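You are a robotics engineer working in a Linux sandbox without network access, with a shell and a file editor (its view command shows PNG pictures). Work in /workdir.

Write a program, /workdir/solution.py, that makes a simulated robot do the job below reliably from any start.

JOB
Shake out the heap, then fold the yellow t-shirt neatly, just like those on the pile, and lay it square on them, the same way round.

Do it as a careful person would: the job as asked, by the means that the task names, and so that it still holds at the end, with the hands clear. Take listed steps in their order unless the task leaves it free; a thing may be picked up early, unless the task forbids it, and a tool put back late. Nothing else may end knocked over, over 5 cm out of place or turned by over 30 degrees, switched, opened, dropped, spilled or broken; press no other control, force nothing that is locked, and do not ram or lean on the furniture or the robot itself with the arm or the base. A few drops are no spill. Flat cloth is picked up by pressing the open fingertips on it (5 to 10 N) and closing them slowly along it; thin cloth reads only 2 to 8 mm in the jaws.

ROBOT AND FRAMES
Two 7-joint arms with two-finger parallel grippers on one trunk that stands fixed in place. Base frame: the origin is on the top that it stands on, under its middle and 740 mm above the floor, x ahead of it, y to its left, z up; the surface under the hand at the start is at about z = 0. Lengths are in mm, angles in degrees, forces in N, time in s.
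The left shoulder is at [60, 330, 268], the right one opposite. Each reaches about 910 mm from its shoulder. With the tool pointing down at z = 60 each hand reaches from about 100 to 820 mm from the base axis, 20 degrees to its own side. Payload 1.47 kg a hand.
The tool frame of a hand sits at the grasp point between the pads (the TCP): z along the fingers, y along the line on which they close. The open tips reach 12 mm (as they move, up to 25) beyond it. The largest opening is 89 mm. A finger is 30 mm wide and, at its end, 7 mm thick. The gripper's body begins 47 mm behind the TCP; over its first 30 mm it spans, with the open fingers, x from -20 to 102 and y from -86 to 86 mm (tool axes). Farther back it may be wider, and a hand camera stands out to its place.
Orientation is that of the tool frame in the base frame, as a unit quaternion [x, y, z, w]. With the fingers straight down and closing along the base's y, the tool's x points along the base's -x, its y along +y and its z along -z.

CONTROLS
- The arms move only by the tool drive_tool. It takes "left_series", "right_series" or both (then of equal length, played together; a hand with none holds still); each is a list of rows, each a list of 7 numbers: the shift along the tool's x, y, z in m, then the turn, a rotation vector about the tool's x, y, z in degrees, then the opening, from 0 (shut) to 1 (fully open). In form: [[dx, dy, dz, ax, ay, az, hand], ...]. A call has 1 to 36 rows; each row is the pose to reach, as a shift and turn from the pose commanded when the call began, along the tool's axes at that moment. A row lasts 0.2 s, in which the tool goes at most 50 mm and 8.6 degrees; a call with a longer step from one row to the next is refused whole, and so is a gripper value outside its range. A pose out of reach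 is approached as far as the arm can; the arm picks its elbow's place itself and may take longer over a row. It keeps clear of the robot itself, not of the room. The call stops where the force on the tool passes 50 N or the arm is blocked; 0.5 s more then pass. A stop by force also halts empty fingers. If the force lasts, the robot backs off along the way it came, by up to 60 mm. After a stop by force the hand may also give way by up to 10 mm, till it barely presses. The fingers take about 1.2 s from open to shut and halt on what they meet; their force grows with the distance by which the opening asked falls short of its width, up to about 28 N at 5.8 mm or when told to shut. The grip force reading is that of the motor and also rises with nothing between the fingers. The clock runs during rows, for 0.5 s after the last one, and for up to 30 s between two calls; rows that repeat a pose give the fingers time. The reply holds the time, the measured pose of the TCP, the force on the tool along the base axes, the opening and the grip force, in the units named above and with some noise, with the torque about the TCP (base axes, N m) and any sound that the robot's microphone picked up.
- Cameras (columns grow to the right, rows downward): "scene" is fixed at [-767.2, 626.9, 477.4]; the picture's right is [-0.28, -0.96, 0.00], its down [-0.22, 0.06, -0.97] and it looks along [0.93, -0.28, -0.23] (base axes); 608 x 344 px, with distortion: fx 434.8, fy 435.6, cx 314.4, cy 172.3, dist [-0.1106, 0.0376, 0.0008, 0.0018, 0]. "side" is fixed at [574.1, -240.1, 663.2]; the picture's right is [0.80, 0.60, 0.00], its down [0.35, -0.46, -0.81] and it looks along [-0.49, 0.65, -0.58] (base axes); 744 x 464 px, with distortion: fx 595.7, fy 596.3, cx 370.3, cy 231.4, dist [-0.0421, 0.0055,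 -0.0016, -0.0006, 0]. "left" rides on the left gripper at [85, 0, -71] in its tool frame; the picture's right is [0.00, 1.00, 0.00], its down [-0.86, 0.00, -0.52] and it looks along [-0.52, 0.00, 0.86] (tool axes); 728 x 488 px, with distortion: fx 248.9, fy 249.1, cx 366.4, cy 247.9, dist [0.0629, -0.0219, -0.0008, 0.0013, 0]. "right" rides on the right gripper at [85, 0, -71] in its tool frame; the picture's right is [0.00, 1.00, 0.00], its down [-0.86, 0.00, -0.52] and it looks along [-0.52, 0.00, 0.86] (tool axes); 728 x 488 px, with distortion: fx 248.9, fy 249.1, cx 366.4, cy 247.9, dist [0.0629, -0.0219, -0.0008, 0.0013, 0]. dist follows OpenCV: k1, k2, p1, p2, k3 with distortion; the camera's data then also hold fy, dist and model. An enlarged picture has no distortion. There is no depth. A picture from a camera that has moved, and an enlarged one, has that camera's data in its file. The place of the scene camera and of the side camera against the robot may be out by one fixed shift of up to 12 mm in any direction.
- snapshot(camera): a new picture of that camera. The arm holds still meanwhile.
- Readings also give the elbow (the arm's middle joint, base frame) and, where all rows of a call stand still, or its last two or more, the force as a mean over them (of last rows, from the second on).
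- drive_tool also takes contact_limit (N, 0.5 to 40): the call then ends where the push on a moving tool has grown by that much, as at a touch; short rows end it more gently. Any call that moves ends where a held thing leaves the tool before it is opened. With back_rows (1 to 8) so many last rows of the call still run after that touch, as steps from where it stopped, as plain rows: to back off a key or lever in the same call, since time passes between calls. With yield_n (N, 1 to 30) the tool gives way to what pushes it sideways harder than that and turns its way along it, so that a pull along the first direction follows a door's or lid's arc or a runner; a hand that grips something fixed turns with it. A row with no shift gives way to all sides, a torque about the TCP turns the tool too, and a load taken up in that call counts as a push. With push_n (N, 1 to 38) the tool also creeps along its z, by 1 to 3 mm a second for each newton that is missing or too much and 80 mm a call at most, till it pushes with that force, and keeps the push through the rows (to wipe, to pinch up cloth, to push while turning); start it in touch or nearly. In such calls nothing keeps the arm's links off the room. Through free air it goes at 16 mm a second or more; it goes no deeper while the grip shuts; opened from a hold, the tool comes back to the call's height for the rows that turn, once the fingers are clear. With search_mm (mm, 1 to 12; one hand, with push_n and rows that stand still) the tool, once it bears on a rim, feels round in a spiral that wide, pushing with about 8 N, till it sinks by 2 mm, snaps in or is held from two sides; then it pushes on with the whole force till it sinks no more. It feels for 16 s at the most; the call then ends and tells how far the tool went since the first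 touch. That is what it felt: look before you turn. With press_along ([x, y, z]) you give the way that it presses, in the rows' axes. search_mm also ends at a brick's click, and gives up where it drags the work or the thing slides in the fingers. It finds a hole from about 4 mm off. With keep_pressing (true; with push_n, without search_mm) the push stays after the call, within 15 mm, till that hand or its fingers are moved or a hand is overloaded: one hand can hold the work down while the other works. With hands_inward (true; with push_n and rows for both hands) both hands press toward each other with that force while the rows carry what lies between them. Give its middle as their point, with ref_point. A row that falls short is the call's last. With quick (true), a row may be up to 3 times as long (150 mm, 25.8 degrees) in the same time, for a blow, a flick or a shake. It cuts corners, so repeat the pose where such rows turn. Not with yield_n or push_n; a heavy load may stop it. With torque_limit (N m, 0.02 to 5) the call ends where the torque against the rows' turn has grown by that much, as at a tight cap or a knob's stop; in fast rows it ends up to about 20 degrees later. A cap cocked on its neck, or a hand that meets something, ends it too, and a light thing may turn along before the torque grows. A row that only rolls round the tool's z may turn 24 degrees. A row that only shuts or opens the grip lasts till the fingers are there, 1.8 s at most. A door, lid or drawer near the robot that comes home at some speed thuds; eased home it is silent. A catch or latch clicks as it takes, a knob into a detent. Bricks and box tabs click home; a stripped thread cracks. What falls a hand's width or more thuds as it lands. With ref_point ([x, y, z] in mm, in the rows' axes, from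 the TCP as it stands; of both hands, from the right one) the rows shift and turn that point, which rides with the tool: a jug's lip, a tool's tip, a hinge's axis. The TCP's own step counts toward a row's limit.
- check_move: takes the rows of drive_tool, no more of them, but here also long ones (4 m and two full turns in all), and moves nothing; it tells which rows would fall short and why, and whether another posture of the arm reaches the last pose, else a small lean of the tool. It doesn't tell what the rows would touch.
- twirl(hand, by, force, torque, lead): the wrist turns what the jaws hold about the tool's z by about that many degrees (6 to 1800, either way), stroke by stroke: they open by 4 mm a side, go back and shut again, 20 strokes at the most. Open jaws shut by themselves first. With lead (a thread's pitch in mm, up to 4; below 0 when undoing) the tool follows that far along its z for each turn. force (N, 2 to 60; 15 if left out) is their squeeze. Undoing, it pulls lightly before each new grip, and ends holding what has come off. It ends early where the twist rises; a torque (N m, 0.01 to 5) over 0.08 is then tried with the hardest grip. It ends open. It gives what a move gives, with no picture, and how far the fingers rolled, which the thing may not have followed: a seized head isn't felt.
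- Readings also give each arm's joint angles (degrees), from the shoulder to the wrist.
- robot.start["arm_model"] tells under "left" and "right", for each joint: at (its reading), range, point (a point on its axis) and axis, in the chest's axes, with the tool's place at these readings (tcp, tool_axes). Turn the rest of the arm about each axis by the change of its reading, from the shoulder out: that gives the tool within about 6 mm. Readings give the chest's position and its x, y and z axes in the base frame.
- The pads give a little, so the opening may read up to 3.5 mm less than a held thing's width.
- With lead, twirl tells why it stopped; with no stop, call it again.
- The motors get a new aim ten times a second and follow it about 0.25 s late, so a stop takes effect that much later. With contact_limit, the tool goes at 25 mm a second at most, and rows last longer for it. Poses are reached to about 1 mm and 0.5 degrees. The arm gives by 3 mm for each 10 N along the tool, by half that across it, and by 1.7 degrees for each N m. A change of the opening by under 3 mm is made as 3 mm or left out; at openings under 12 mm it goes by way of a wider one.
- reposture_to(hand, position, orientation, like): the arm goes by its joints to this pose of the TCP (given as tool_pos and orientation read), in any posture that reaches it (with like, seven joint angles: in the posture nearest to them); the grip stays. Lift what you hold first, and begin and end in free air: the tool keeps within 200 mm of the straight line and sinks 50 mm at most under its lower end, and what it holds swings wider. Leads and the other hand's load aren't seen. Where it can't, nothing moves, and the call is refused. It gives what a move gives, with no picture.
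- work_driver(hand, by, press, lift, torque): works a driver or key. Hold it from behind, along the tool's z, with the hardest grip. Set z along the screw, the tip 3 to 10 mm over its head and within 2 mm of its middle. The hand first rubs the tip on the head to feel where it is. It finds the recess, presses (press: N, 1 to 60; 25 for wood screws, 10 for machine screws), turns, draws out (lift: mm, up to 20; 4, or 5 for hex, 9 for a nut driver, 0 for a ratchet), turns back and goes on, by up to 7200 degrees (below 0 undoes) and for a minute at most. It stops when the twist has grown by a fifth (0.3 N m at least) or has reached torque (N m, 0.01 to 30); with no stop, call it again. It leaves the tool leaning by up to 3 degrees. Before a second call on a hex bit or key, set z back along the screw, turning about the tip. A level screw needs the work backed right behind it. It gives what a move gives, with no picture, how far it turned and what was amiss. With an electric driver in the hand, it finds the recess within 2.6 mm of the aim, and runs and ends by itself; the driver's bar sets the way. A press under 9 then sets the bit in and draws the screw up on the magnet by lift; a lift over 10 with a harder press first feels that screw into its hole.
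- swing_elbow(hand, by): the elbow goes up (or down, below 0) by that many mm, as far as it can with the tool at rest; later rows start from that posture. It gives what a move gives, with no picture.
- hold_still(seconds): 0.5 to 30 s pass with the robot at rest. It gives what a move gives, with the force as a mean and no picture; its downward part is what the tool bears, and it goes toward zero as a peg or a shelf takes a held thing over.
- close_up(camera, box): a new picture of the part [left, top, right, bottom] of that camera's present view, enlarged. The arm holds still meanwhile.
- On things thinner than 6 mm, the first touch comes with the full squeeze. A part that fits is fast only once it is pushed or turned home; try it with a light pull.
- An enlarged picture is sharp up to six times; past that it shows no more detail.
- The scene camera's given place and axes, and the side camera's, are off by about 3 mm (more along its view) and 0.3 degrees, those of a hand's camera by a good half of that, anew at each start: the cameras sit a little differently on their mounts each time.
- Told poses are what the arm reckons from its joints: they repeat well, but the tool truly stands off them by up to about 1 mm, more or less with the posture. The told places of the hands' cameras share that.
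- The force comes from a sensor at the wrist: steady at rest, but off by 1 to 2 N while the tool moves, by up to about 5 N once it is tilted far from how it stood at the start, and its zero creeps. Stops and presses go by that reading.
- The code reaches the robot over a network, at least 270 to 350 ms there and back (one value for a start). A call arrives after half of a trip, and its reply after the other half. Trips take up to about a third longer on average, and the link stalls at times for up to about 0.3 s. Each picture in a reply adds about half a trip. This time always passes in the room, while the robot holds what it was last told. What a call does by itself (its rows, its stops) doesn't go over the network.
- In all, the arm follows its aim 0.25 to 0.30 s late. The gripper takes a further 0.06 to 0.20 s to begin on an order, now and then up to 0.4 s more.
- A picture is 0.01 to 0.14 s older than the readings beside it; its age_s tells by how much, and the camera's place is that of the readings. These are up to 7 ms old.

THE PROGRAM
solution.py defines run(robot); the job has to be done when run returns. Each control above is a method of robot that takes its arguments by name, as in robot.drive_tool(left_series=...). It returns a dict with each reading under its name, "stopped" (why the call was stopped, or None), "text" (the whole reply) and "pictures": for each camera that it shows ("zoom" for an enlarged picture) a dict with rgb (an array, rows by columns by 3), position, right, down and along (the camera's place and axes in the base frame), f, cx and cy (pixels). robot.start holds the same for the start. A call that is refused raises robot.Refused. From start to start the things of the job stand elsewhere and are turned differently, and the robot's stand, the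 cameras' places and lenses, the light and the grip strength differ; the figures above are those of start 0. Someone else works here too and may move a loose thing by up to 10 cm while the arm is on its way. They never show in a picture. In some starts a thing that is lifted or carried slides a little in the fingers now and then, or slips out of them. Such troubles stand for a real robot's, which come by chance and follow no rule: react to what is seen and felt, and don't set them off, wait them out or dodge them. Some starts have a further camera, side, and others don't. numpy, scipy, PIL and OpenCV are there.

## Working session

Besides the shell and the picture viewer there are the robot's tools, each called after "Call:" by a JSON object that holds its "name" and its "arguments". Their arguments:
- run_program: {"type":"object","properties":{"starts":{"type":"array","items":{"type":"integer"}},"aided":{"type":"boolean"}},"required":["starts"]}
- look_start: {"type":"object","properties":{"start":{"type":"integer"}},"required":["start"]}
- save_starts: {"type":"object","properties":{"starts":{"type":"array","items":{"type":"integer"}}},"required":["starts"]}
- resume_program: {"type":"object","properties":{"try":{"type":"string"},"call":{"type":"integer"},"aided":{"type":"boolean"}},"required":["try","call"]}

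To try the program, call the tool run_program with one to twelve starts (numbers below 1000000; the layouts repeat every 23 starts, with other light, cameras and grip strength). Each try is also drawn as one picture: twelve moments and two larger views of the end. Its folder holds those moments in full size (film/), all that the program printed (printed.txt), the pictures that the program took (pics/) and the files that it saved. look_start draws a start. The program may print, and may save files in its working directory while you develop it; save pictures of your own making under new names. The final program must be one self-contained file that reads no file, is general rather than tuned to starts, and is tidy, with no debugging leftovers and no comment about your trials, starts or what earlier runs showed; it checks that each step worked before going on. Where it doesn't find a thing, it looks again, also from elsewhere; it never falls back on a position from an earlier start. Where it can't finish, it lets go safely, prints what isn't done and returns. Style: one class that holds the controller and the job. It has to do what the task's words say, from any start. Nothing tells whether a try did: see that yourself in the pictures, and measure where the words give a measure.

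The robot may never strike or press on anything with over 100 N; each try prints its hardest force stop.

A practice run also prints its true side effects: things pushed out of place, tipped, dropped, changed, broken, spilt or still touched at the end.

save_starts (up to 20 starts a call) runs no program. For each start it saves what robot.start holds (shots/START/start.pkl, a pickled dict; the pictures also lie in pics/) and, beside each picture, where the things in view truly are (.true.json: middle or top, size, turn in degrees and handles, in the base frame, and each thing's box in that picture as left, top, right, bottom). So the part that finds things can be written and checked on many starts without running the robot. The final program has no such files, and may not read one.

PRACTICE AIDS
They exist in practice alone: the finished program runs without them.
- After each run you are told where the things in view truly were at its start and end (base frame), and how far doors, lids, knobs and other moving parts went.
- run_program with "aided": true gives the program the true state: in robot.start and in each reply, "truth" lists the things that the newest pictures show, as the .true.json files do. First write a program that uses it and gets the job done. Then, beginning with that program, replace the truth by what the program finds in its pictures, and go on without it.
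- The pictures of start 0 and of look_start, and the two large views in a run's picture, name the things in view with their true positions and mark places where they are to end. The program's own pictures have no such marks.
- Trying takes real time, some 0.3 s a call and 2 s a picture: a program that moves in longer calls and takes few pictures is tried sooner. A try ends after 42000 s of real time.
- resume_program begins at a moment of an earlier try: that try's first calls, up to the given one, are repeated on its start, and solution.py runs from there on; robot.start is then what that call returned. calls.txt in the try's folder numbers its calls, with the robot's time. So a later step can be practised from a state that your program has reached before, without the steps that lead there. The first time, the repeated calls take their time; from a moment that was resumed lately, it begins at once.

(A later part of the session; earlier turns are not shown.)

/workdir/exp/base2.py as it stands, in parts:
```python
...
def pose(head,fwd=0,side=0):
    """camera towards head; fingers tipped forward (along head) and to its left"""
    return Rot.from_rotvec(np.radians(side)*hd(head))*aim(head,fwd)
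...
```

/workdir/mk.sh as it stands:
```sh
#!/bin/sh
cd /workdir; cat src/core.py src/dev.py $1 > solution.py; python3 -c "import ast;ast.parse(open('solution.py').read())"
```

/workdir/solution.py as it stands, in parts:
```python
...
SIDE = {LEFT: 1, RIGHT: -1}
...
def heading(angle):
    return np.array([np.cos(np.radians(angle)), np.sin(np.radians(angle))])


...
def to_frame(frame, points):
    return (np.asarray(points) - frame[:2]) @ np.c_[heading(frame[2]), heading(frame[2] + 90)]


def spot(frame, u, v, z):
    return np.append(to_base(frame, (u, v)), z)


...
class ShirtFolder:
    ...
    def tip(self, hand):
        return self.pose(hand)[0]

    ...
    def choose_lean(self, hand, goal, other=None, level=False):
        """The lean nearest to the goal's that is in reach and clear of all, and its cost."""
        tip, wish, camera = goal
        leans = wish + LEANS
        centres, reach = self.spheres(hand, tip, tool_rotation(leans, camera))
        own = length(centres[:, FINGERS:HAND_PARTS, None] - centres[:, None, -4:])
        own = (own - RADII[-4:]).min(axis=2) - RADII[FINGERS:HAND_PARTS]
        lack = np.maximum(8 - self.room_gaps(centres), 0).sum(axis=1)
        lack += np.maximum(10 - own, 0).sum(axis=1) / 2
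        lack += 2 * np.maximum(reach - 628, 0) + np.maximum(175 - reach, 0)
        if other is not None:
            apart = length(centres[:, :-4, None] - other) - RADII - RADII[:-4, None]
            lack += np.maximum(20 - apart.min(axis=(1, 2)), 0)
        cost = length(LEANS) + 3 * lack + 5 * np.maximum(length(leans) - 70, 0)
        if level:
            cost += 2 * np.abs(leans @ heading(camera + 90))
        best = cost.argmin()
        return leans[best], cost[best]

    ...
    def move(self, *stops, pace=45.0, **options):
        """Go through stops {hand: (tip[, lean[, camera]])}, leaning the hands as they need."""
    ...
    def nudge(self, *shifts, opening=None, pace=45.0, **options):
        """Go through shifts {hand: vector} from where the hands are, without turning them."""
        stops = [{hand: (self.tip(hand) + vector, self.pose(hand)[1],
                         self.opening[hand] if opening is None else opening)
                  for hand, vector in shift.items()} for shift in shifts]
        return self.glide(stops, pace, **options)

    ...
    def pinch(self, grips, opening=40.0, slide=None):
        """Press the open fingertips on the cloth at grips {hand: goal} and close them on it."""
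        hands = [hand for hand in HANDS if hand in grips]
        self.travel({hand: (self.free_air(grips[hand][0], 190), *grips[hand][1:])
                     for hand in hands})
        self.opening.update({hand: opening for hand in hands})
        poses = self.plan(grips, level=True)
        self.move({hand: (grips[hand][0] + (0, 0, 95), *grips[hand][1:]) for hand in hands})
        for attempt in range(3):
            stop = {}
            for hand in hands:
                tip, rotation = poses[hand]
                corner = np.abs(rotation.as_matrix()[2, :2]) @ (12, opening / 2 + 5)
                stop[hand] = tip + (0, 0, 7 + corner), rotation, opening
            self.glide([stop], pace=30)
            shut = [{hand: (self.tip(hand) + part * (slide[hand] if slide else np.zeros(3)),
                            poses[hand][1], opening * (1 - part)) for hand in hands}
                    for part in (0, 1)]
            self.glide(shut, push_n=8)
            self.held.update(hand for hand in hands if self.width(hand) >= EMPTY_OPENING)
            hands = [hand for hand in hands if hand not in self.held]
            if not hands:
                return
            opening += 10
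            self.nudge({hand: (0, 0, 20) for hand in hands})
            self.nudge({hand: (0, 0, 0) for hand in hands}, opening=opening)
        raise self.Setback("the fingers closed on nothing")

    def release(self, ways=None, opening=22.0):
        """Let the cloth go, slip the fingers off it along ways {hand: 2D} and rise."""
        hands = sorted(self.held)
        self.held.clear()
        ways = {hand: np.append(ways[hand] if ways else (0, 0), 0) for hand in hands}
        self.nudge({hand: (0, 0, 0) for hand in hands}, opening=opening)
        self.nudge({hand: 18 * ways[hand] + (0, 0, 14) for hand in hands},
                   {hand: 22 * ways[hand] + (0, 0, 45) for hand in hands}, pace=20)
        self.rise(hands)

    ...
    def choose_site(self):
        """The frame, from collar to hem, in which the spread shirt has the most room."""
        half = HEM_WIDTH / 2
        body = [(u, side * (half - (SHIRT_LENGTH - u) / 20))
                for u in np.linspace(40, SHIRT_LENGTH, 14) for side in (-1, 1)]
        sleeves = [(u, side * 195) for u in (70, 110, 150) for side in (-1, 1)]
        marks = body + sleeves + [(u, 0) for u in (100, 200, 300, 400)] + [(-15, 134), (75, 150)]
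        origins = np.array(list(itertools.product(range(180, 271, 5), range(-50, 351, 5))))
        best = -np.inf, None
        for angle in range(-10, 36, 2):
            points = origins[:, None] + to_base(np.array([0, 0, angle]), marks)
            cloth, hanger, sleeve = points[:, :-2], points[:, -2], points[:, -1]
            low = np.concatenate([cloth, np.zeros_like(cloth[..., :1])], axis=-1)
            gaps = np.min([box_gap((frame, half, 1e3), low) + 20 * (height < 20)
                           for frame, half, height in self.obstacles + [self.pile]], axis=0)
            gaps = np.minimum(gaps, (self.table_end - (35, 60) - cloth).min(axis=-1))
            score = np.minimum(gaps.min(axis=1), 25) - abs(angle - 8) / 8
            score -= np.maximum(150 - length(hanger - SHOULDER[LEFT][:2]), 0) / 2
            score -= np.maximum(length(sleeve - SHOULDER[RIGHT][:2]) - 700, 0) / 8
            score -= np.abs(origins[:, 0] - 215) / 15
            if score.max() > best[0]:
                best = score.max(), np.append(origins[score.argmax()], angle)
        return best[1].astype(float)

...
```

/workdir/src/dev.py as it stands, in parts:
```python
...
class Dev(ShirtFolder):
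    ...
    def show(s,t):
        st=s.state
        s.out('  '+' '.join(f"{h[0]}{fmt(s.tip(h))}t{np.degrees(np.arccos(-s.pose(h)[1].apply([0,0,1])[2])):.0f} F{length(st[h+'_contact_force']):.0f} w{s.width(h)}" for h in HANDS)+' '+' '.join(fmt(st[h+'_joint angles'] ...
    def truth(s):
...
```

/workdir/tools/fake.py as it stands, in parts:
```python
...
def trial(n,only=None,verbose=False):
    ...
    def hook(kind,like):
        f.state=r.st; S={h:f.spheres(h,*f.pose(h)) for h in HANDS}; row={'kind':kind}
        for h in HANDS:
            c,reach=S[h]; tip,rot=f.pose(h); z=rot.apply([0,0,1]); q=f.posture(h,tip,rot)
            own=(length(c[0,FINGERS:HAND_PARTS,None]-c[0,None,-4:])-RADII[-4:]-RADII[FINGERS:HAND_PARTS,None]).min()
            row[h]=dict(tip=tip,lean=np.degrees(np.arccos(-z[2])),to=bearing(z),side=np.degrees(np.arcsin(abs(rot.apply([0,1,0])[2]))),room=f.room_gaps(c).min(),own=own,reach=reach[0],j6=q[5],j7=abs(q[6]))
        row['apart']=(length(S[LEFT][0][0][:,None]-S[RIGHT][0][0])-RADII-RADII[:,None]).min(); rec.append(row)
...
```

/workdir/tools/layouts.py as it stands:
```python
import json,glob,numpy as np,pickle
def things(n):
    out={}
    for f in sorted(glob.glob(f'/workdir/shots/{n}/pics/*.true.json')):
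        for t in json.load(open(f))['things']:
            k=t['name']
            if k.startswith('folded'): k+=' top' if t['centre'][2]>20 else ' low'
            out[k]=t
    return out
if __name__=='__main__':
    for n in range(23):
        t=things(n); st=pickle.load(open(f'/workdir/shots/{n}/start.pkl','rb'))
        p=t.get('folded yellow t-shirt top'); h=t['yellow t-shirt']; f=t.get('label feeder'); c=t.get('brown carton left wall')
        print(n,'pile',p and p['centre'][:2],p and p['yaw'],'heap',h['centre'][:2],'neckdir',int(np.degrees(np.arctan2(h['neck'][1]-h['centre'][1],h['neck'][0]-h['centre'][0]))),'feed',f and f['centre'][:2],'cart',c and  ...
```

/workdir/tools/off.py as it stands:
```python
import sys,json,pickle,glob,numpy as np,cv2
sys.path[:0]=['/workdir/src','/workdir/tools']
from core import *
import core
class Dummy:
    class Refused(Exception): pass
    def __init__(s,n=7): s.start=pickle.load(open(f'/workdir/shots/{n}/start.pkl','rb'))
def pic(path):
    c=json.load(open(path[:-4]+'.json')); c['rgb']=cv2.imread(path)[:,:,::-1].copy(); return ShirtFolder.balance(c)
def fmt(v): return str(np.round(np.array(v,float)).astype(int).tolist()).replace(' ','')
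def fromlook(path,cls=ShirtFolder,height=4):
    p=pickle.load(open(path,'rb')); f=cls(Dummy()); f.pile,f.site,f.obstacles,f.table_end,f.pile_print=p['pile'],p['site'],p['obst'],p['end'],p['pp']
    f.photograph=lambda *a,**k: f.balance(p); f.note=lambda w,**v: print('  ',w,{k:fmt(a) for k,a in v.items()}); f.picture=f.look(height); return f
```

```bash
cd /workdir && python3 - <<'E'
s=open('src/core.py').read()
s=s.replace("np.maximum(175 - reach, 0)","np.maximum(150 - reach, 0)")
s=s.replace("np.maximum(20 - apart.min(axis=(1, 2)), 0)","np.maximum(12 - apart.min(axis=(1, 2)), 0)")
s=s.replace("- abs(angle - 10) / 4\n","- abs(angle - 9) / 2\n")
s=s.replace("np.abs(origins[:, 0] - 215) / 15","np.abs(origins[:, 0] - 220) / 20")
s=s.replace('''        self.nudge({hand: 18 * ways[hand] + (0, 0, 14) for hand in hands},
                   {hand: 22 * ways[hand] + (0, 0, 45) for hand in hands}, pace=20)
''','''        self.move(*({hand: (self.tip(hand) + off * ways[hand] + (0, 0, up), self.aim[hand][0])
                     for hand in hands} for off, up in ((18, 14), (22, 45))), pace=20)
''')
s=s.replace('''            shut = [{hand: (self.tip(hand) + part * (slide[hand] if slide else np.zeros(3)),
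                            poses[hand][1], opening * (1 - part)) for hand in hands}
                    for part in (0, 1)]
''','''            shut = [{}, {}]
            for hand in hands:
                closing = heading(grips[hand][2] + 90)
                shift = closing * (closing @ slide[hand] if slide else 0)
                shut[0][hand] = *self.pose(hand), opening
                shut[1][hand] = self.tip(hand) + np.append(shift, 0), self.pose(hand)[1], 0
''')
s=s.replace('''                                           (frame[2],)) for hand, u in us.items()},
                   opening=36, slide={hand: np.append(-16 * outward, 0) for hand in HANDS})
''','''                                           frame[2] + np.array([0, 45, 90])) for hand, u in us.items()},
                   opening=36, slide={hand: -16 * outward for hand in HANDS})
        radii = {hand: side * to_frame(frame, self.tip(hand)[:2])[1] - half for hand in HANDS}
''')
s=s.replace('''                radius = edges[hand] - 30 - half
                v, z = radius * heading''','''                v, z = radii[hand] * heading''')
s=s.replace("slide={hand: np.append(18 * ahead, 0) for hand in HANDS}","slide={hand: 18 * ahead for hand in HANDS}")
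s=s.replace("slide={hand: np.append(20 * inward[hand], 0) for hand in HANDS}","slide={hand: 20 * inward[hand] for hand in HANDS}")
s=s.replace('''                                           (frame[2] + 80 * SIDE[hand],)) for hand in HANDS},''','''                                           frame[2] + SIDE[hand] * np.array([75, 60]),
                                           -7 * SIDE[hand] * heading(frame[2] + 90)) for hand in HANDS},''')
s=s.replace('''            return {hand: (spot(frame, u + sign * held[hand], 70 * SIDE[hand], z), -lean * ahead)
''','''            return {hand: (spot(frame, u + sign * held[hand], 70 * SIDE[hand], z),
                           -lean * ahead - 7 * SIDE[hand] * heading(frame[2] + 90))
''')
open('src/core.py','w').write(s)
s=open('tools/fake.py').read().replace("np.arccos(-z[2])","np.arccos(min(1,-z[2]))").replace("        push=[x","        if not rec: print(name,err); continue\n        push=[x")
open('tools/fake.py','w').write(s)
s=open('src/dev.py').read().replace("np.arccos(-s.pose(h)[1].apply([0,0,1])[2])","np.arccos(min(1,-s.pose(h)[1].apply([0,0,1])[2]))")
open('src/dev.py','w').write(s)
E
python3 tools/fake.py $(seq -s, 0 22) site; echo; python3 tools/fake.py 10,6,7,12 tip,right,left,half,stack
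```

```text
0 [220,265,10] [235,574,8] ; 1 [230,260,12] [231,581,0] ; 2 [230,160,12] [266,489,-3] ; 3 [210,50,14] [277,376,5] ; 4 [220,265,10] [289,577,10] ; 5 [240,165,10] [318,478,2] ; 6 [220,275,10] [338,601,0] ; 7 [230,145,16] [365,474,1] ; 8 [240,165,10] [246,481,-4] ; 9 [210,40,16] [325,374,7] ; 10 [220,270,10] [177,584,-6] ; 11 [210,55,12] [282,375,5] ; 12 [180,20,18] [371,363,8] ; 13 [230,145,16] [251,484,-5] ; 14 [210,100,14] [251,435,-6] ; 15 [210,40,16] [325,370,3] ; 16 [220,115,10] [297,431,3] ; 17 [220,260,10] [329,574,10] ; 18 [210,50,14] [270,380,0] ; 19 [220,70,10] [367,390,2] ; 20 [210,40,16] [320,371,-1] ; 21 [190,65,10] [349,379,-6] ; 22 [220,270,10] [208,573,7] ; 
10 site [220,270,10] pile [177,584,-6]
 tip   22s cpu0.5 apart 401 room   3 own 218 reach 389-594 lean 30 j6  -0 j7  40 p  0/ 0 | room   3 own 192 reach 371-371 lean  0 j6  83 j7   6 p  0/ 0 
 right 14s cpu0.6 apart   8 room   3 own 328 reach 438-518 lean 36 j6  34 j7  71 p  0/ 0 | room   3 own 192 reach 371-627 lean 25 j6  37 j7  19 p  0/ 0 
 left  13s cpu0.6 apart   8 room   3 own 313 reach 440-498 lean 36 j6  38 j7  20 p  0/ 0 | room   3 own 192 reach 371-627 lean 36 j6   3 j7  20 p 29/ 2 
 half  18s cpu0.7 apart  17 room   3 own  29 reach 147-543 lean 43 j6  41 j7  62 p 27/ 5 | room   3 own 192 reach 371-628 lean 29 j6  31 j7 134 p  7/ 2 
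 stack 18s cpu0.7 apart  -8 room   3 own 107 reach 190-414 lean 32 j6  26 j7  96 p 15/15 | room   3 own 192 reach 371-627 lean 45 j6  20 j7  89 p 15/14 
6 site [220,275,10] pile [338,601,0]
 tip   22s cpu0.5 apart 406 room   3 own 217 reach 388-593 lean 30 j6  -0 j7  39 p  0/ 0 | room   3 own 192 reach 371-371 lean  0 j6  83 j7   6 p  0/ 0 
 right 14s cpu0.6 apart   7 room   3 own 328 reach 438-517 lean 36 j6  34 j7  70 p  0/ 0 | room   3 own 192 reach 371-623 lean 21 j6  37 j7  18 p  0/ 0 
 left  13s cpu0.7 apart   8 room   3 own 314 reach 441-497 lean 36 j6  38 j7  20 p  0/ 0 | room   3 own 192 reach 371-627 lean 36 j6   4 j7  20 p 29/ 2 
 half  18s cpu0.7 apart  17 room   3 own  31 reach 143-544 lean 43 j6  39 j7  62 p 22/ 4 | room   3 own 192 reach 371-628 lean 29 j6  32 j7 134 p  7/ 2 
 stack 19s cpu0.7 apart -15 room   3 own 189 reach 262-441 lean 22 j6  16 j7  51 p 15/15 | room   3 own 192 reach 371-651 lean 65 j6 -11 j7  73 p 15/15 
7 site [230,145,16] pile [365,474,1]
 tip   22s cpu0.5 apart 276 room   3 own 259 reach 398-625 lean 25 j6   3 j7  55 p  0/ 0 | room   3 own 192 reach 371-371 lean  0 j6  83 j7   6 p  0/ 0 
 right 14s cpu0.6 apart  14 room   3 own 317 reach 421-514 lean 38 j6   7 j7  41 p 25/ 2 | room   3 own 192 reach 317-606 lean 36 j6   9 j7  59 p 16/ 1 
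 left  13s cpu0.7 apart  14 room   3 own 314 reach 434-535 lean 36 j6  35 j7  36 p  0/ 0 | room   3 own 192 reach 371-619 lean 36 j6  -0 j7  58 p  0/ 0 
 half  18s cpu0.7 apart   5 room   3 own  61 reach 150-519 lean 43 j6  32 j7 139 p 13/ 2 | room   3 own 192 reach 337-628 lean 29 j6  12 j7 119 p 25/ 1 
 stack 19s cpu0.7 apart   3 room   3 own 170 reach 228-414 lean 22 j6  16 j7  37 p 15/15 | room  -1 own 192 reach 371-626 lean 57 j6  -7 j7  66 p 14/14 
12 site [180,20,18] pile [371,363,8]
 tip   21s cpu0.5 apart 163 room   3 own 288 reach 403-626 lean 10 j6  34 j7  71 p  0/ 0 | room   3 own 192 reach 371-371 lean  0 j6  83 j7   6 p  0/ 0 
 right 13s cpu0.6 apart  53 room   3 own 300 reach 392-559 lean 36 j6   2 j7  53 p  0/ 0 | room   3 own 192 reach 261-471 lean 36 j6  23 j7  58 p  0/ 0 
 left  13s cpu0.6 apart  28 room   3 own 297 reach 375-537 lean 36 j6  30 j7  51 p  0/ 0 | room   3 own 192 reach 276-498 lean 36 j6  -9 j7  56 p  0/ 0 
 half  18s cpu0.7 apart   5 room   3 own  93 reach 157-461 lean 43 j6  12 j7 155 p  7/ 2 | room   3 own 183 reach 236-628 lean 42 j6  16 j7 114 p  7/ 2 
 stack 19s cpu0.7 apart  10 room   3 own 137 reach 191-402 lean 15 j6   7 j7  44 p 15/15 | room   3 own 192 reach 353-621 lean 43 j6  22 j7  52 p 15/15 
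```

```bash
cd /workdir; ls; ls src tools runs | head -100; wc -l src/*.py; cat mk.sh
```

```text
exp
mk.sh
pics
runs
shots
solution.py
src
start0
tools
viz
runs:
003_start7
004_start7
004_start8
005_start7
006_start7
007_start7
008_start7
009_start7
010_start7
011_start7
012_start7
013_start7
014_start7
015_start7
016_start7
017_start7
018_start7
019_start7
020_start7
021_start7
022_start7
023_start7
024_start7
025_start7
026_start10
026_start12
026_start2

src:
core.py
dev.py
t0.py

tools:
fake.py
geo.py
kin.py
layouts.py
mont.py
mont2.py
off.py
sheet.py
top.py
  919 src/core.py
   74 src/dev.py
    2 src/t0.py
  995 total
#!/bin/sh
cd /workdir; cat src/core.py src/dev.py $1 > solution.py; python3 -c "import ast;ast.parse(open('solution.py').read())"
```

```bash
cd /workdir; sed -n 1,420p src/core.py
```

```text
"""Shake out a t-shirt, fold it like those on the pile and lay it on them.

Lengths are in mm, angles in degrees. A frame is (x, y, heading) on the table, with u along
the heading and v to its left. A box is (frame, half sizes, height). A hand is placed by its
fingertips, by the heading of its camera's side and by its lean: the way and the angle by
which the fingers tip from straight down.
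"""
import itertools

import cv2
import numpy as np
from scipy.ndimage import grey_closing
from scipy.spatial.transform import Rotation

LEFT, RIGHT = HANDS = "left", "right"
SIDE = {LEFT: 1, RIGHT: -1}
OTHER = {LEFT: RIGHT, RIGHT: LEFT}

# The robot.
SHOULDER = {hand: np.array([60.0, 330.0 * SIDE[hand], 268.0]) for hand in HANDS}
UPPER_ARM, FOREARM, WRIST_OFFSET, WRIST_TO_TIP, TCP_TO_TIP = 298.0, 351.0, 76.0, 270.0, 23.0
FULL_OPENING = 89.0
EMPTY_OPENING = 0.8
PARK = {LEFT: (340, 370, 330), RIGHT: (350, -300, 300)}
# Spheres that cover a hand: x, y, z from the fingertips, radius, and y per mm of opening.
HAND_SPHERES = np.array([
    (0, 5, -18, 16, 0.5), (0, -5, -18, 16, -0.5), (0, 24, -70, 20, 0.5), (0, -24, -70, 20, -0.5),
    (84, 0, -88, 24, 0), (-52, 0, -122, 28, 0), (-52, 0, -150, 28, 0), (0, 0, -100, 40, 0),
    (0, 0, -145, 42, 0), (0, 0, -190, 50, 0), (0, 0, -235, 55, 0), (0, 0, -280, 55, 0)])
FINGERS, HAND_PARTS = 2, len(HAND_SPHERES)
RADII = np.r_[HAND_SPHERES[:, 3], 60, 55, 55, 55, 65, 60, 60, 65, 65, 65]
LEANS = np.array([lean for lean in itertools.product(range(-65, 66, 5), repeat=2)
                  if np.hypot(*lean) <= 66], float)

# A t-shirt, roughly; the folds go by what is measured.
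SHIRT_LENGTH, HEM_WIDTH, SLEEVE_SPAN = 415.0, 315.0, 470.0

# Top views have one pixel to the mm: column and row are x and y from this corner.
MAP_CORNER, MAP_SIZE = np.array([0, -400]), (820, 1250)


def heading(angle):
    return np.array([np.cos(np.radians(angle)), np.sin(np.radians(angle))])


def bearing(vector):
    return float(np.degrees(np.arctan2(vector[1], vector[0])))


def wrap(angle):
    return (angle + 180) % 360 - 180


def length(vectors):
    return np.linalg.norm(vectors, axis=-1)


def to_base(frame, points):
    return frame[:2] + np.asarray(points) @ [heading(frame[2]), heading(frame[2] + 90)]


def to_frame(frame, points):
    return (np.asarray(points) - frame[:2]) @ np.c_[heading(frame[2]), heading(frame[2] + 90)]


def spot(frame, u, v, z):
    return np.append(to_base(frame, (u, v)), z)


def box_gap(box, points):
    """Distance of 3D points from a box that stands on the table; below zero inside it."""
    frame, half, height = box
    beyond = np.concatenate([np.abs(to_frame(frame, points[..., :2])) - half,
                             points[..., 2:] - height], axis=-1)
    return length(np.maximum(beyond, 0)) + np.minimum(beyond.max(axis=-1), 0)


def tool_rotation(lean, camera):
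    tipping = np.asarray(lean, float) @ [[0, -1, 0], [1, 0, 0]]
    upright = Rotation.from_euler("xz", [180, camera], degrees=True)
    return Rotation.from_rotvec(tipping, degrees=True) * upright


class ShirtFolder:
    class Setback(Exception):
        """A step did not come out as it should."""

    def __init__(self, robot):
        self.robot = robot
        self.state = robot.start
        self.opening = {hand: self.width(hand) for hand in HANDS}
        self.aim = {hand: (np.zeros(2), 0.0) for hand in HANDS}
        self.held = set()
        self.table_end = np.array([np.inf, np.inf])
        self.obstacles = []
        self.pile = self.pile_print = self.site = None
        self.shirt = self.outline = self.shirt_print = None

    # ---------------------------------------------------------------- arm model

    def width(self, hand):
        return self.state[hand + "_gripper_width"]

    def pose(self, hand):
        rotation = Rotation.from_quat(self.state[hand + "_orientation"])
        return self.state[hand + "_tool_pos"] + rotation.apply([0, 0, TCP_TO_TIP]), rotation

    def tip(self, hand):
        return self.pose(hand)[0]

    def spheres(self, hand, tip, rotation):
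        """Centres of the spheres round hand and arm (elbow up), and the wrist's distance."""
        axes = rotation.as_matrix().reshape(-1, 3, 3)
        local = HAND_SPHERES[:, :3] + np.outer(HAND_SPHERES[:, 4] * self.opening[hand], [0, 1, 0])
        parts = np.reshape(tip, (-1, 1, 3)) + np.einsum("nij,kj->nki", axes, local)
        along = axes[:, :, 2]
        flange = tip - WRIST_TO_TIP * along - SHOULDER[hand]
        radial = flange * [1, 1, 0] / length(flange[:, :2])[:, None]
        outward = radial - along * (radial * along).sum(axis=1, keepdims=True)
        wrist = flange - WRIST_OFFSET * outward / length(outward)[:, None]
        reach = length(wrist)[:, None]
        upward = (wrist * radial).sum(axis=1, keepdims=True) * [0, 0, 1] - wrist[:, 2:] * radial
        share = np.clip((UPPER_ARM**2 - FOREARM**2 + reach**2) / (2 * reach), -UPPER_ARM, UPPER_ARM)
        elbow = (share * wrist + np.sqrt(UPPER_ARM**2 - share**2) * upward) / reach
        arm = [wrist + part * (elbow - wrist) for part in (0, 0.25, 0.5, 0.75, 1)]
        arm += [elbow * part for part in (0.67, 0.33, 0)]
        arm += [np.broadcast_to([0, 0, drop], elbow.shape) for drop in (-100, -200)]
        return np.concatenate([parts, SHOULDER[hand] + np.stack(arm, axis=1)], axis=1), reach[:, 0]

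    def room_gaps(self, centres):
        """How far each sphere is from the walls, the table and the things on it."""
        gaps = (self.table_end - centres[..., :2]).min(axis=-1)
        gaps[:, FINGERS:] = np.minimum(gaps[:, FINGERS:], centres[:, FINGERS:, 2])
        for box in self.obstacles:
            gaps = np.minimum(gaps, box_gap(box, centres))
        if self.pile is not None:
            gaps[:, FINGERS:] = np.minimum(gaps, box_gap(self.pile, centres))[:, FINGERS:]
        return gaps - RADII

    def choose_lean(self, hand, goal, other=None, level=False):
        """The lean nearest to the goal's that is in reach and clear of all, and its cost."""
        tip, wish, camera = goal
        leans = wish + LEANS
        centres, reach = self.spheres(hand, tip, tool_rotation(leans, camera))
        own = length(centres[:, FINGERS:HAND_PARTS, None] - centres[:, None, -4:])
        own = (own - RADII[-4:]).min(axis=2) - RADII[FINGERS:HAND_PARTS]
        lack = np.maximum(8 - self.room_gaps(centres), 0).sum(axis=1)
        lack += np.maximum(10 - own, 0).sum(axis=1) / 2
        lack += 2 * np.maximum(reach - 628, 0) + np.maximum(150 - reach, 0)
        if other is not None:
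            apart = length(centres[:, :-4, None] - other) - RADII - RADII[:-4, None]
            lack += np.maximum(12 - apart.min(axis=(1, 2)), 0)
        cost = length(LEANS) + 3 * lack + 5 * np.maximum(length(leans) - 70, 0)
        if level:
            cost += 2 * np.abs(LEANS @ heading(camera + 90))
        best = cost.argmin()
        return leans[best], cost[best]

    def plan(self, goals, level=False):
        """Poses for goals {hand: (tip, wished lean, camera)} that suit each other."""
        poses = {hand: self.pose(hand) for hand in HANDS if hand not in goals}
        for hand in list(goals) if len(goals) == 1 else (LEFT, RIGHT, LEFT):
            other = poses.get(OTHER[hand])
            if other is not None:
                other = self.spheres(OTHER[hand], *other)[0][0]
            lean, _ = self.choose_lean(hand, goals[hand], other, level)
            poses[hand] = goals[hand][0], tool_rotation(lean, goals[hand][2])
        return {hand: poses[hand] for hand in goals}

    @staticmethod
    def posture(hand, tip, rotation):
        """Joint angles that reach a pose with the elbow up and the arm in one plane."""
        along = rotation.apply([0, 0, 1])
        flange = tip - WRIST_TO_TIP * along - SHOULDER[hand]
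        way = bearing(flange)
        pitch = bearing((-along[2], along[:2] @ heading(way)))
        wrist = (length(flange[:2]), flange[2]) - WRIST_OFFSET * heading(pitch)
        bend = (wrist @ wrist - UPPER_ARM**2 - FOREARM**2) / (2 * UPPER_ARM * FOREARM)
        bend = np.degrees(np.arccos(np.clip(bend, -1, 1)))
        shoulder = bearing(wrist[::-1]) - bearing((UPPER_ARM, 0) + FOREARM * heading(bend)) - 10
        elbow = bend + 23
        roll = bearing((tool_rotation(pitch * heading(way), way).inv() * rotation).apply([1, 0, 0]))
        side = SIDE[hand]
        angles = -side * way, shoulder, 0, elbow, 0, 180 - pitch - shoulder - elbow, -side * roll
        return [float(angle) for angle in angles]

    # ---------------------------------------------------------------- moving

    def call(self, control, **arguments):
        try:
            reply = getattr(self.robot, control)(**arguments)
        except self.robot.Refused as refusal:
            raise self.Setback(f"{control} was refused: {refusal}") from None
        if "left_tool_pos" in reply:
            self.state = reply
        for hand in sorted(self.held):
            if self.width(hand) < EMPTY_OPENING:
                raise self.Setback(f"the cloth slipped from the {hand} hand")
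        return reply

    def glide(self, stops, pace=45.0, **options):
        """Go straight through stops {hand: (tip, rotation, opening)}; True if a touch ended it."""
        poses = {hand: self.pose(hand) for hand in stops[0]}
        rows = []
        for stop in stops:
            turns = {hand: (poses[hand][1].inv() * stop[hand][1]).as_rotvec() for hand in stop}
            count = max(max(length(stop[hand][0] - poses[hand][0]) / pace,
                            np.degrees(length(turns[hand])) / 8) for hand in stop)
            for part in np.linspace(0, 1, max(int(np.ceil(count)), 1) + 1)[1:]:
                rows.append({hand: (tip + part * (stop[hand][0] - tip),
                                    rotation * Rotation.from_rotvec(part * turns[hand]),
                                    stop[hand][2]) for hand, (tip, rotation) in poses.items()})
            poses = {hand: stop[hand][:2] for hand in stop}
        self.guard(rows)
        for first in range(0, len(rows), 36):
            part = rows[first:first + 36]
            series = {hand + "_series": self.series(hand, part) for hand in poses}
            self.opening.update({hand: part[-1][hand][2] for hand in poses})
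            stopped = self.call("drive_tool", **series, **options)["stopped"]
            if stopped and "contact_limit" in options:
                return True
            if stopped:
                raise self.Setback(stopped)
            for hand in poses:
                if "push_n" not in options and length(self.tip(hand) - part[-1][hand][0]) > 15:
                    raise self.Setback(f"the {hand} hand fell short")
        return False

    def series(self, hand, rows):
        start = np.array(self.state[hand + "_tool_pos"])
        back = self.pose(hand)[1].inv()
        return [[*(back.apply(tip - rotation.apply([0, 0, TCP_TO_TIP]) - start) / 1000).tolist(),
                 *(back * rotation).as_rotvec(degrees=True).tolist(),
                 float(np.clip(opening / FULL_OPENING, 0, 1))]
                for tip, rotation, opening in (row[hand] for row in rows)]

    def guard(self, rows):
        """Refuse rows that would take a hand into a wall, the table or a thing on it."""
        for hand in rows[0]:
            tips, rotations = zip(self.pose(hand), *(row[hand][:2] for row in rows))
            centres, _ = self.spheres(hand, np.array(tips), Rotation.concatenate(rotations))
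            gaps = self.room_gaps(centres)[:, :HAND_PARTS].min(axis=1)
            if gaps.min() < min(gaps[0] - 2, -8):
                raise self.Setback(f"no room for the {hand} hand")

    def goal(self, hand, tip, lean=(0, 0), camera=None):
        camera = self.aim[hand][1] if camera is None else camera
        return np.array(tip, float), np.array(lean, float), float(camera)

    def move(self, *stops, pace=45.0, **options):
        """Go through stops {hand: (tip[, lean[, camera]])}, leaning the hands as they need."""
        last = {hand: (self.tip(hand), *self.aim[hand]) for hand in stops[0]}
        poses = []
        for stop in stops:
            goals = {hand: self.goal(hand, *stop[hand]) for hand in stop}
            count = max(max(length(goals[hand][0] - last[hand][0]) / 130,
                            abs(goals[hand][2] - last[hand][2]) / 45) for hand in stop)
            for part in np.linspace(0, 1, max(int(np.ceil(count)), 1) + 1)[1:]:
                between = {hand: [a + part * (b - a) for a, b in zip(last[hand], goals[hand])]
                           for hand in stop}
                poses.append({hand: (*pose, self.opening[hand])
                              for hand, pose in self.plan(between).items()})
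            self.aim.update({hand: goal[1:] for hand, goal in goals.items()})
            last = goals
        return self.glide(poses, pace, **options)

    def nudge(self, *shifts, opening=None, pace=45.0, **options):
        """Go through shifts {hand: vector} from where the hands are, without turning them."""
        stops = [{hand: (self.tip(hand) + vector, self.pose(hand)[1],
                         self.opening[hand] if opening is None else opening)
                  for hand, vector in shift.items()} for shift in shifts]
        return self.glide(stops, pace, **options)

    def travel(self, goals):
        """Take empty hands through free air to goals, which also straightens their arms."""
        for hand, (tip, rotation) in self.plan(goals).items():
            now, turned = self.pose(hand)
            if length(tip - now) < 3 and (turned.inv() * rotation).magnitude() < 0.03:
                continue
            self.call("reposture_to", hand=hand, orientation=rotation.as_quat().tolist(),
                      position=(tip - rotation.apply([0, 0, TCP_TO_TIP])).tolist(),
                      like=self.posture(hand, tip, rotation))
            self.aim[hand] = goals[hand][1:]
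            if length(self.tip(hand) - tip) > 15:
                raise self.Setback(f"the {hand} hand fell short")

    def park(self, hand):
        self.travel({hand: self.goal(hand, PARK[hand], camera=0)})

    def free_air(self, point, height):
        """A place near the point where a hand can turn as it likes."""
        return np.append(np.minimum(point[:2], self.table_end - (190, 160)), height)

    # ---------------------------------------------------------------- handling cloth

    def choose_grip(self, hand, point, cameras, lean=(0, 0)):
        """The goal at a point with the camera heading that leaves the hand most at ease."""
        outward = bearing(point[:2] - SHOULDER[hand][:2])
        goals = [self.goal(hand, point, lean, camera) for camera in cameras
                 if abs(camera - outward) < 160]
        if not goals:
            raise self.Setback(f"the {hand} hand cannot turn that far")
        return min(goals, key=lambda goal: self.choose_lean(hand, goal, level=True)[1]
                   + abs(goal[2] - cameras[0]) / 15)

    def pinch(self, grips, opening=40.0, slide=None):
        """Press the open fingertips on the cloth at grips {hand: goal} and close them on it."""
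        hands = [hand for hand in HANDS if hand in grips]
        self.travel({hand: (self.free_air(grips[hand][0], 190), *grips[hand][1:])
                     for hand in hands})
        self.opening.update({hand: opening for hand in hands})
        poses = self.plan(grips, level=True)
        self.move({hand: (grips[hand][0] + (0, 0, 95), *grips[hand][1:]) for hand in hands})
        for attempt in range(3):
            stop = {}
            for hand in hands:
                tip, rotation = poses[hand]
                corner = np.abs(rotation.as_matrix()[2, :2]) @ (12, opening / 2 + 5)
                stop[hand] = tip + (0, 0, 7 + corner), rotation, opening
            self.glide([stop], pace=30)
            shut = [{}, {}]
            for hand in hands:
                closing = heading(grips[hand][2] + 90)
                shift = closing * (closing @ slide[hand] if slide else 0)
                shut[0][hand] = *self.pose(hand), opening
                shut[1][hand] = self.tip(hand) + np.append(shift, 0), self.pose(hand)[1], 0
            self.glide(shut, push_n=8)
            self.held.update(hand for hand in hands if self.width(hand) >= EMPTY_OPENING)
            hands = [hand for hand in hands if hand not in self.held]
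            if not hands:
                return
            opening += 10
            self.nudge({hand: (0, 0, 20) for hand in hands})
            self.nudge({hand: (0, 0, 0) for hand in hands}, opening=opening)
        raise self.Setback("the fingers closed on nothing")

    def release(self, ways=None, opening=22.0):
        """Let the cloth go, slip the fingers off it along ways {hand: 2D} and rise."""
        hands = sorted(self.held)
        self.held.clear()
        ways = {hand: np.append(ways[hand] if ways else (0, 0), 0) for hand in hands}
        self.nudge({hand: (0, 0, 0) for hand in hands}, opening=opening)
        self.move(*({hand: (self.tip(hand) + off * ways[hand] + (0, 0, up), self.aim[hand][0])
                     for hand in hands} for off, up in ((18, 14), (22, 45))), pace=20)
        self.rise(hands)

    def rise(self, hands):
        self.move({hand: (self.tip(hand) + (0, 0, 70), self.aim[hand][0] / 2) for hand in hands})
        self.opening.update({hand: FULL_OPENING for hand in hands})
        self.move({hand: (self.free_air(self.tip(hand), max(self.tip(hand)[2], 190)),)
                   for hand in hands})

    def shake(self):
        beats = [{hand: (0, 0, z) for hand in sorted(self.held)} for z in (-70, -70, 0, 0) * 2]
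        self.nudge(*beats, pace=140, quick=True)

    def stretch(self, most):
        """Draw the hands apart until the cloth is taut or spans the most; return its span."""
        across = self.tip(LEFT) - self.tip(RIGHT)
        span = length(across)
        if span > most - 8:
            return span
        shift = {hand: SIDE[hand] * across / span * (most - span) / 2 for hand in HANDS}
        taut = self.nudge(shift, contact_limit=3)
        return length(self.tip(LEFT) - self.tip(RIGHT)) - 12 * taut

    def set_down(self):
        """After a setback: lay what is still held on the free table and open both hands."""
        self.held = {hand for hand in self.held if self.width(hand) >= EMPTY_OPENING}
        carrier = min(self.held, default=None)
        idle = [hand for hand in HANDS if hand != carrier]
        self.held -= set(idle)
        self.nudge({hand: (0, 0, 0) for hand in idle}, opening=30)
        self.rise(idle)
        if carrier:
            self.park(idle[0])
            self.move({carrier: (self.free_air(self.tip(carrier), 450),)},
                      {carrier: (spot(self.site, 280, 0, 450), (0, 0), 0)},
                      {carrier: (spot(self.site, 60, -50, 40),)})
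            self.release()

    # ---------------------------------------------------------------- seeing

    def photograph(self, x, y, box=(126, 4, 606, 330)):
        """A picture taken by the left hand from above (x, y)."""
        self.park(RIGHT)
        self.travel({LEFT: self.goal(LEFT, (x - 62, y, 380), (12, 0), 0)})
        if self.width(LEFT) < FULL_OPENING - 5:
            self.nudge({LEFT: (0, 0, 0)}, opening=FULL_OPENING)
        return self.balance(self.call("close_up", camera=LEFT, box=list(box))["pictures"]["zoom"])

    @staticmethod
    def balance(picture):
        rgb = cv2.GaussianBlur(picture["rgb"].astype(np.float32), (0, 0), 0.8) + 1
        plain = rgb[rgb[..., 2] > 0.7 * rgb[..., 1]]
        picture["balanced"] = rgb / np.median(plain, axis=0)
        return picture

    @staticmethod
    def top_view(picture, height):
        """Colours (the table's being 1) on the level plane at that height; 0 where unseen."""
        lens = [[picture["f"], 0, picture["cx"]], [0, picture["f"], picture["cy"]], [0, 0, 1]]
        axes = np.array([picture["right"], picture["down"], picture["along"]])
        plane = np.c_[np.eye(3)[:, :2], np.append(MAP_CORNER, height) - picture["position"]]
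        return cv2.warpPerspective(picture["balanced"], lens @ axes @ plane, MAP_SIZE,
                                   flags=cv2.INTER_LINEAR | cv2.WARP_INVERSE_MAP)

    @staticmethod
    def blobs(mask, least, neck=3):
        """Outlines of the patches of at least that area, parted at narrow necks; largest first."""
        kernel = cv2.getStructuringElement(cv2.MORPH_ELLIPSE, (neck, neck))
        mask = cv2.morphologyEx(mask.astype(np.uint8), cv2.MORPH_OPEN, kernel)
        contours, _ = cv2.findContours(mask, cv2.RETR_EXTERNAL, cv2.CHAIN_APPROX_NONE)
        return [contour[:, 0] + MAP_CORNER.astype(np.int32)
                for contour in sorted(contours, key=cv2.contourArea, reverse=True)
                if cv2.contourArea(contour) >= least]

    @staticmethod
    def paint(*outlines):
        mask = np.zeros(MAP_SIZE[::-1], np.uint8)
```

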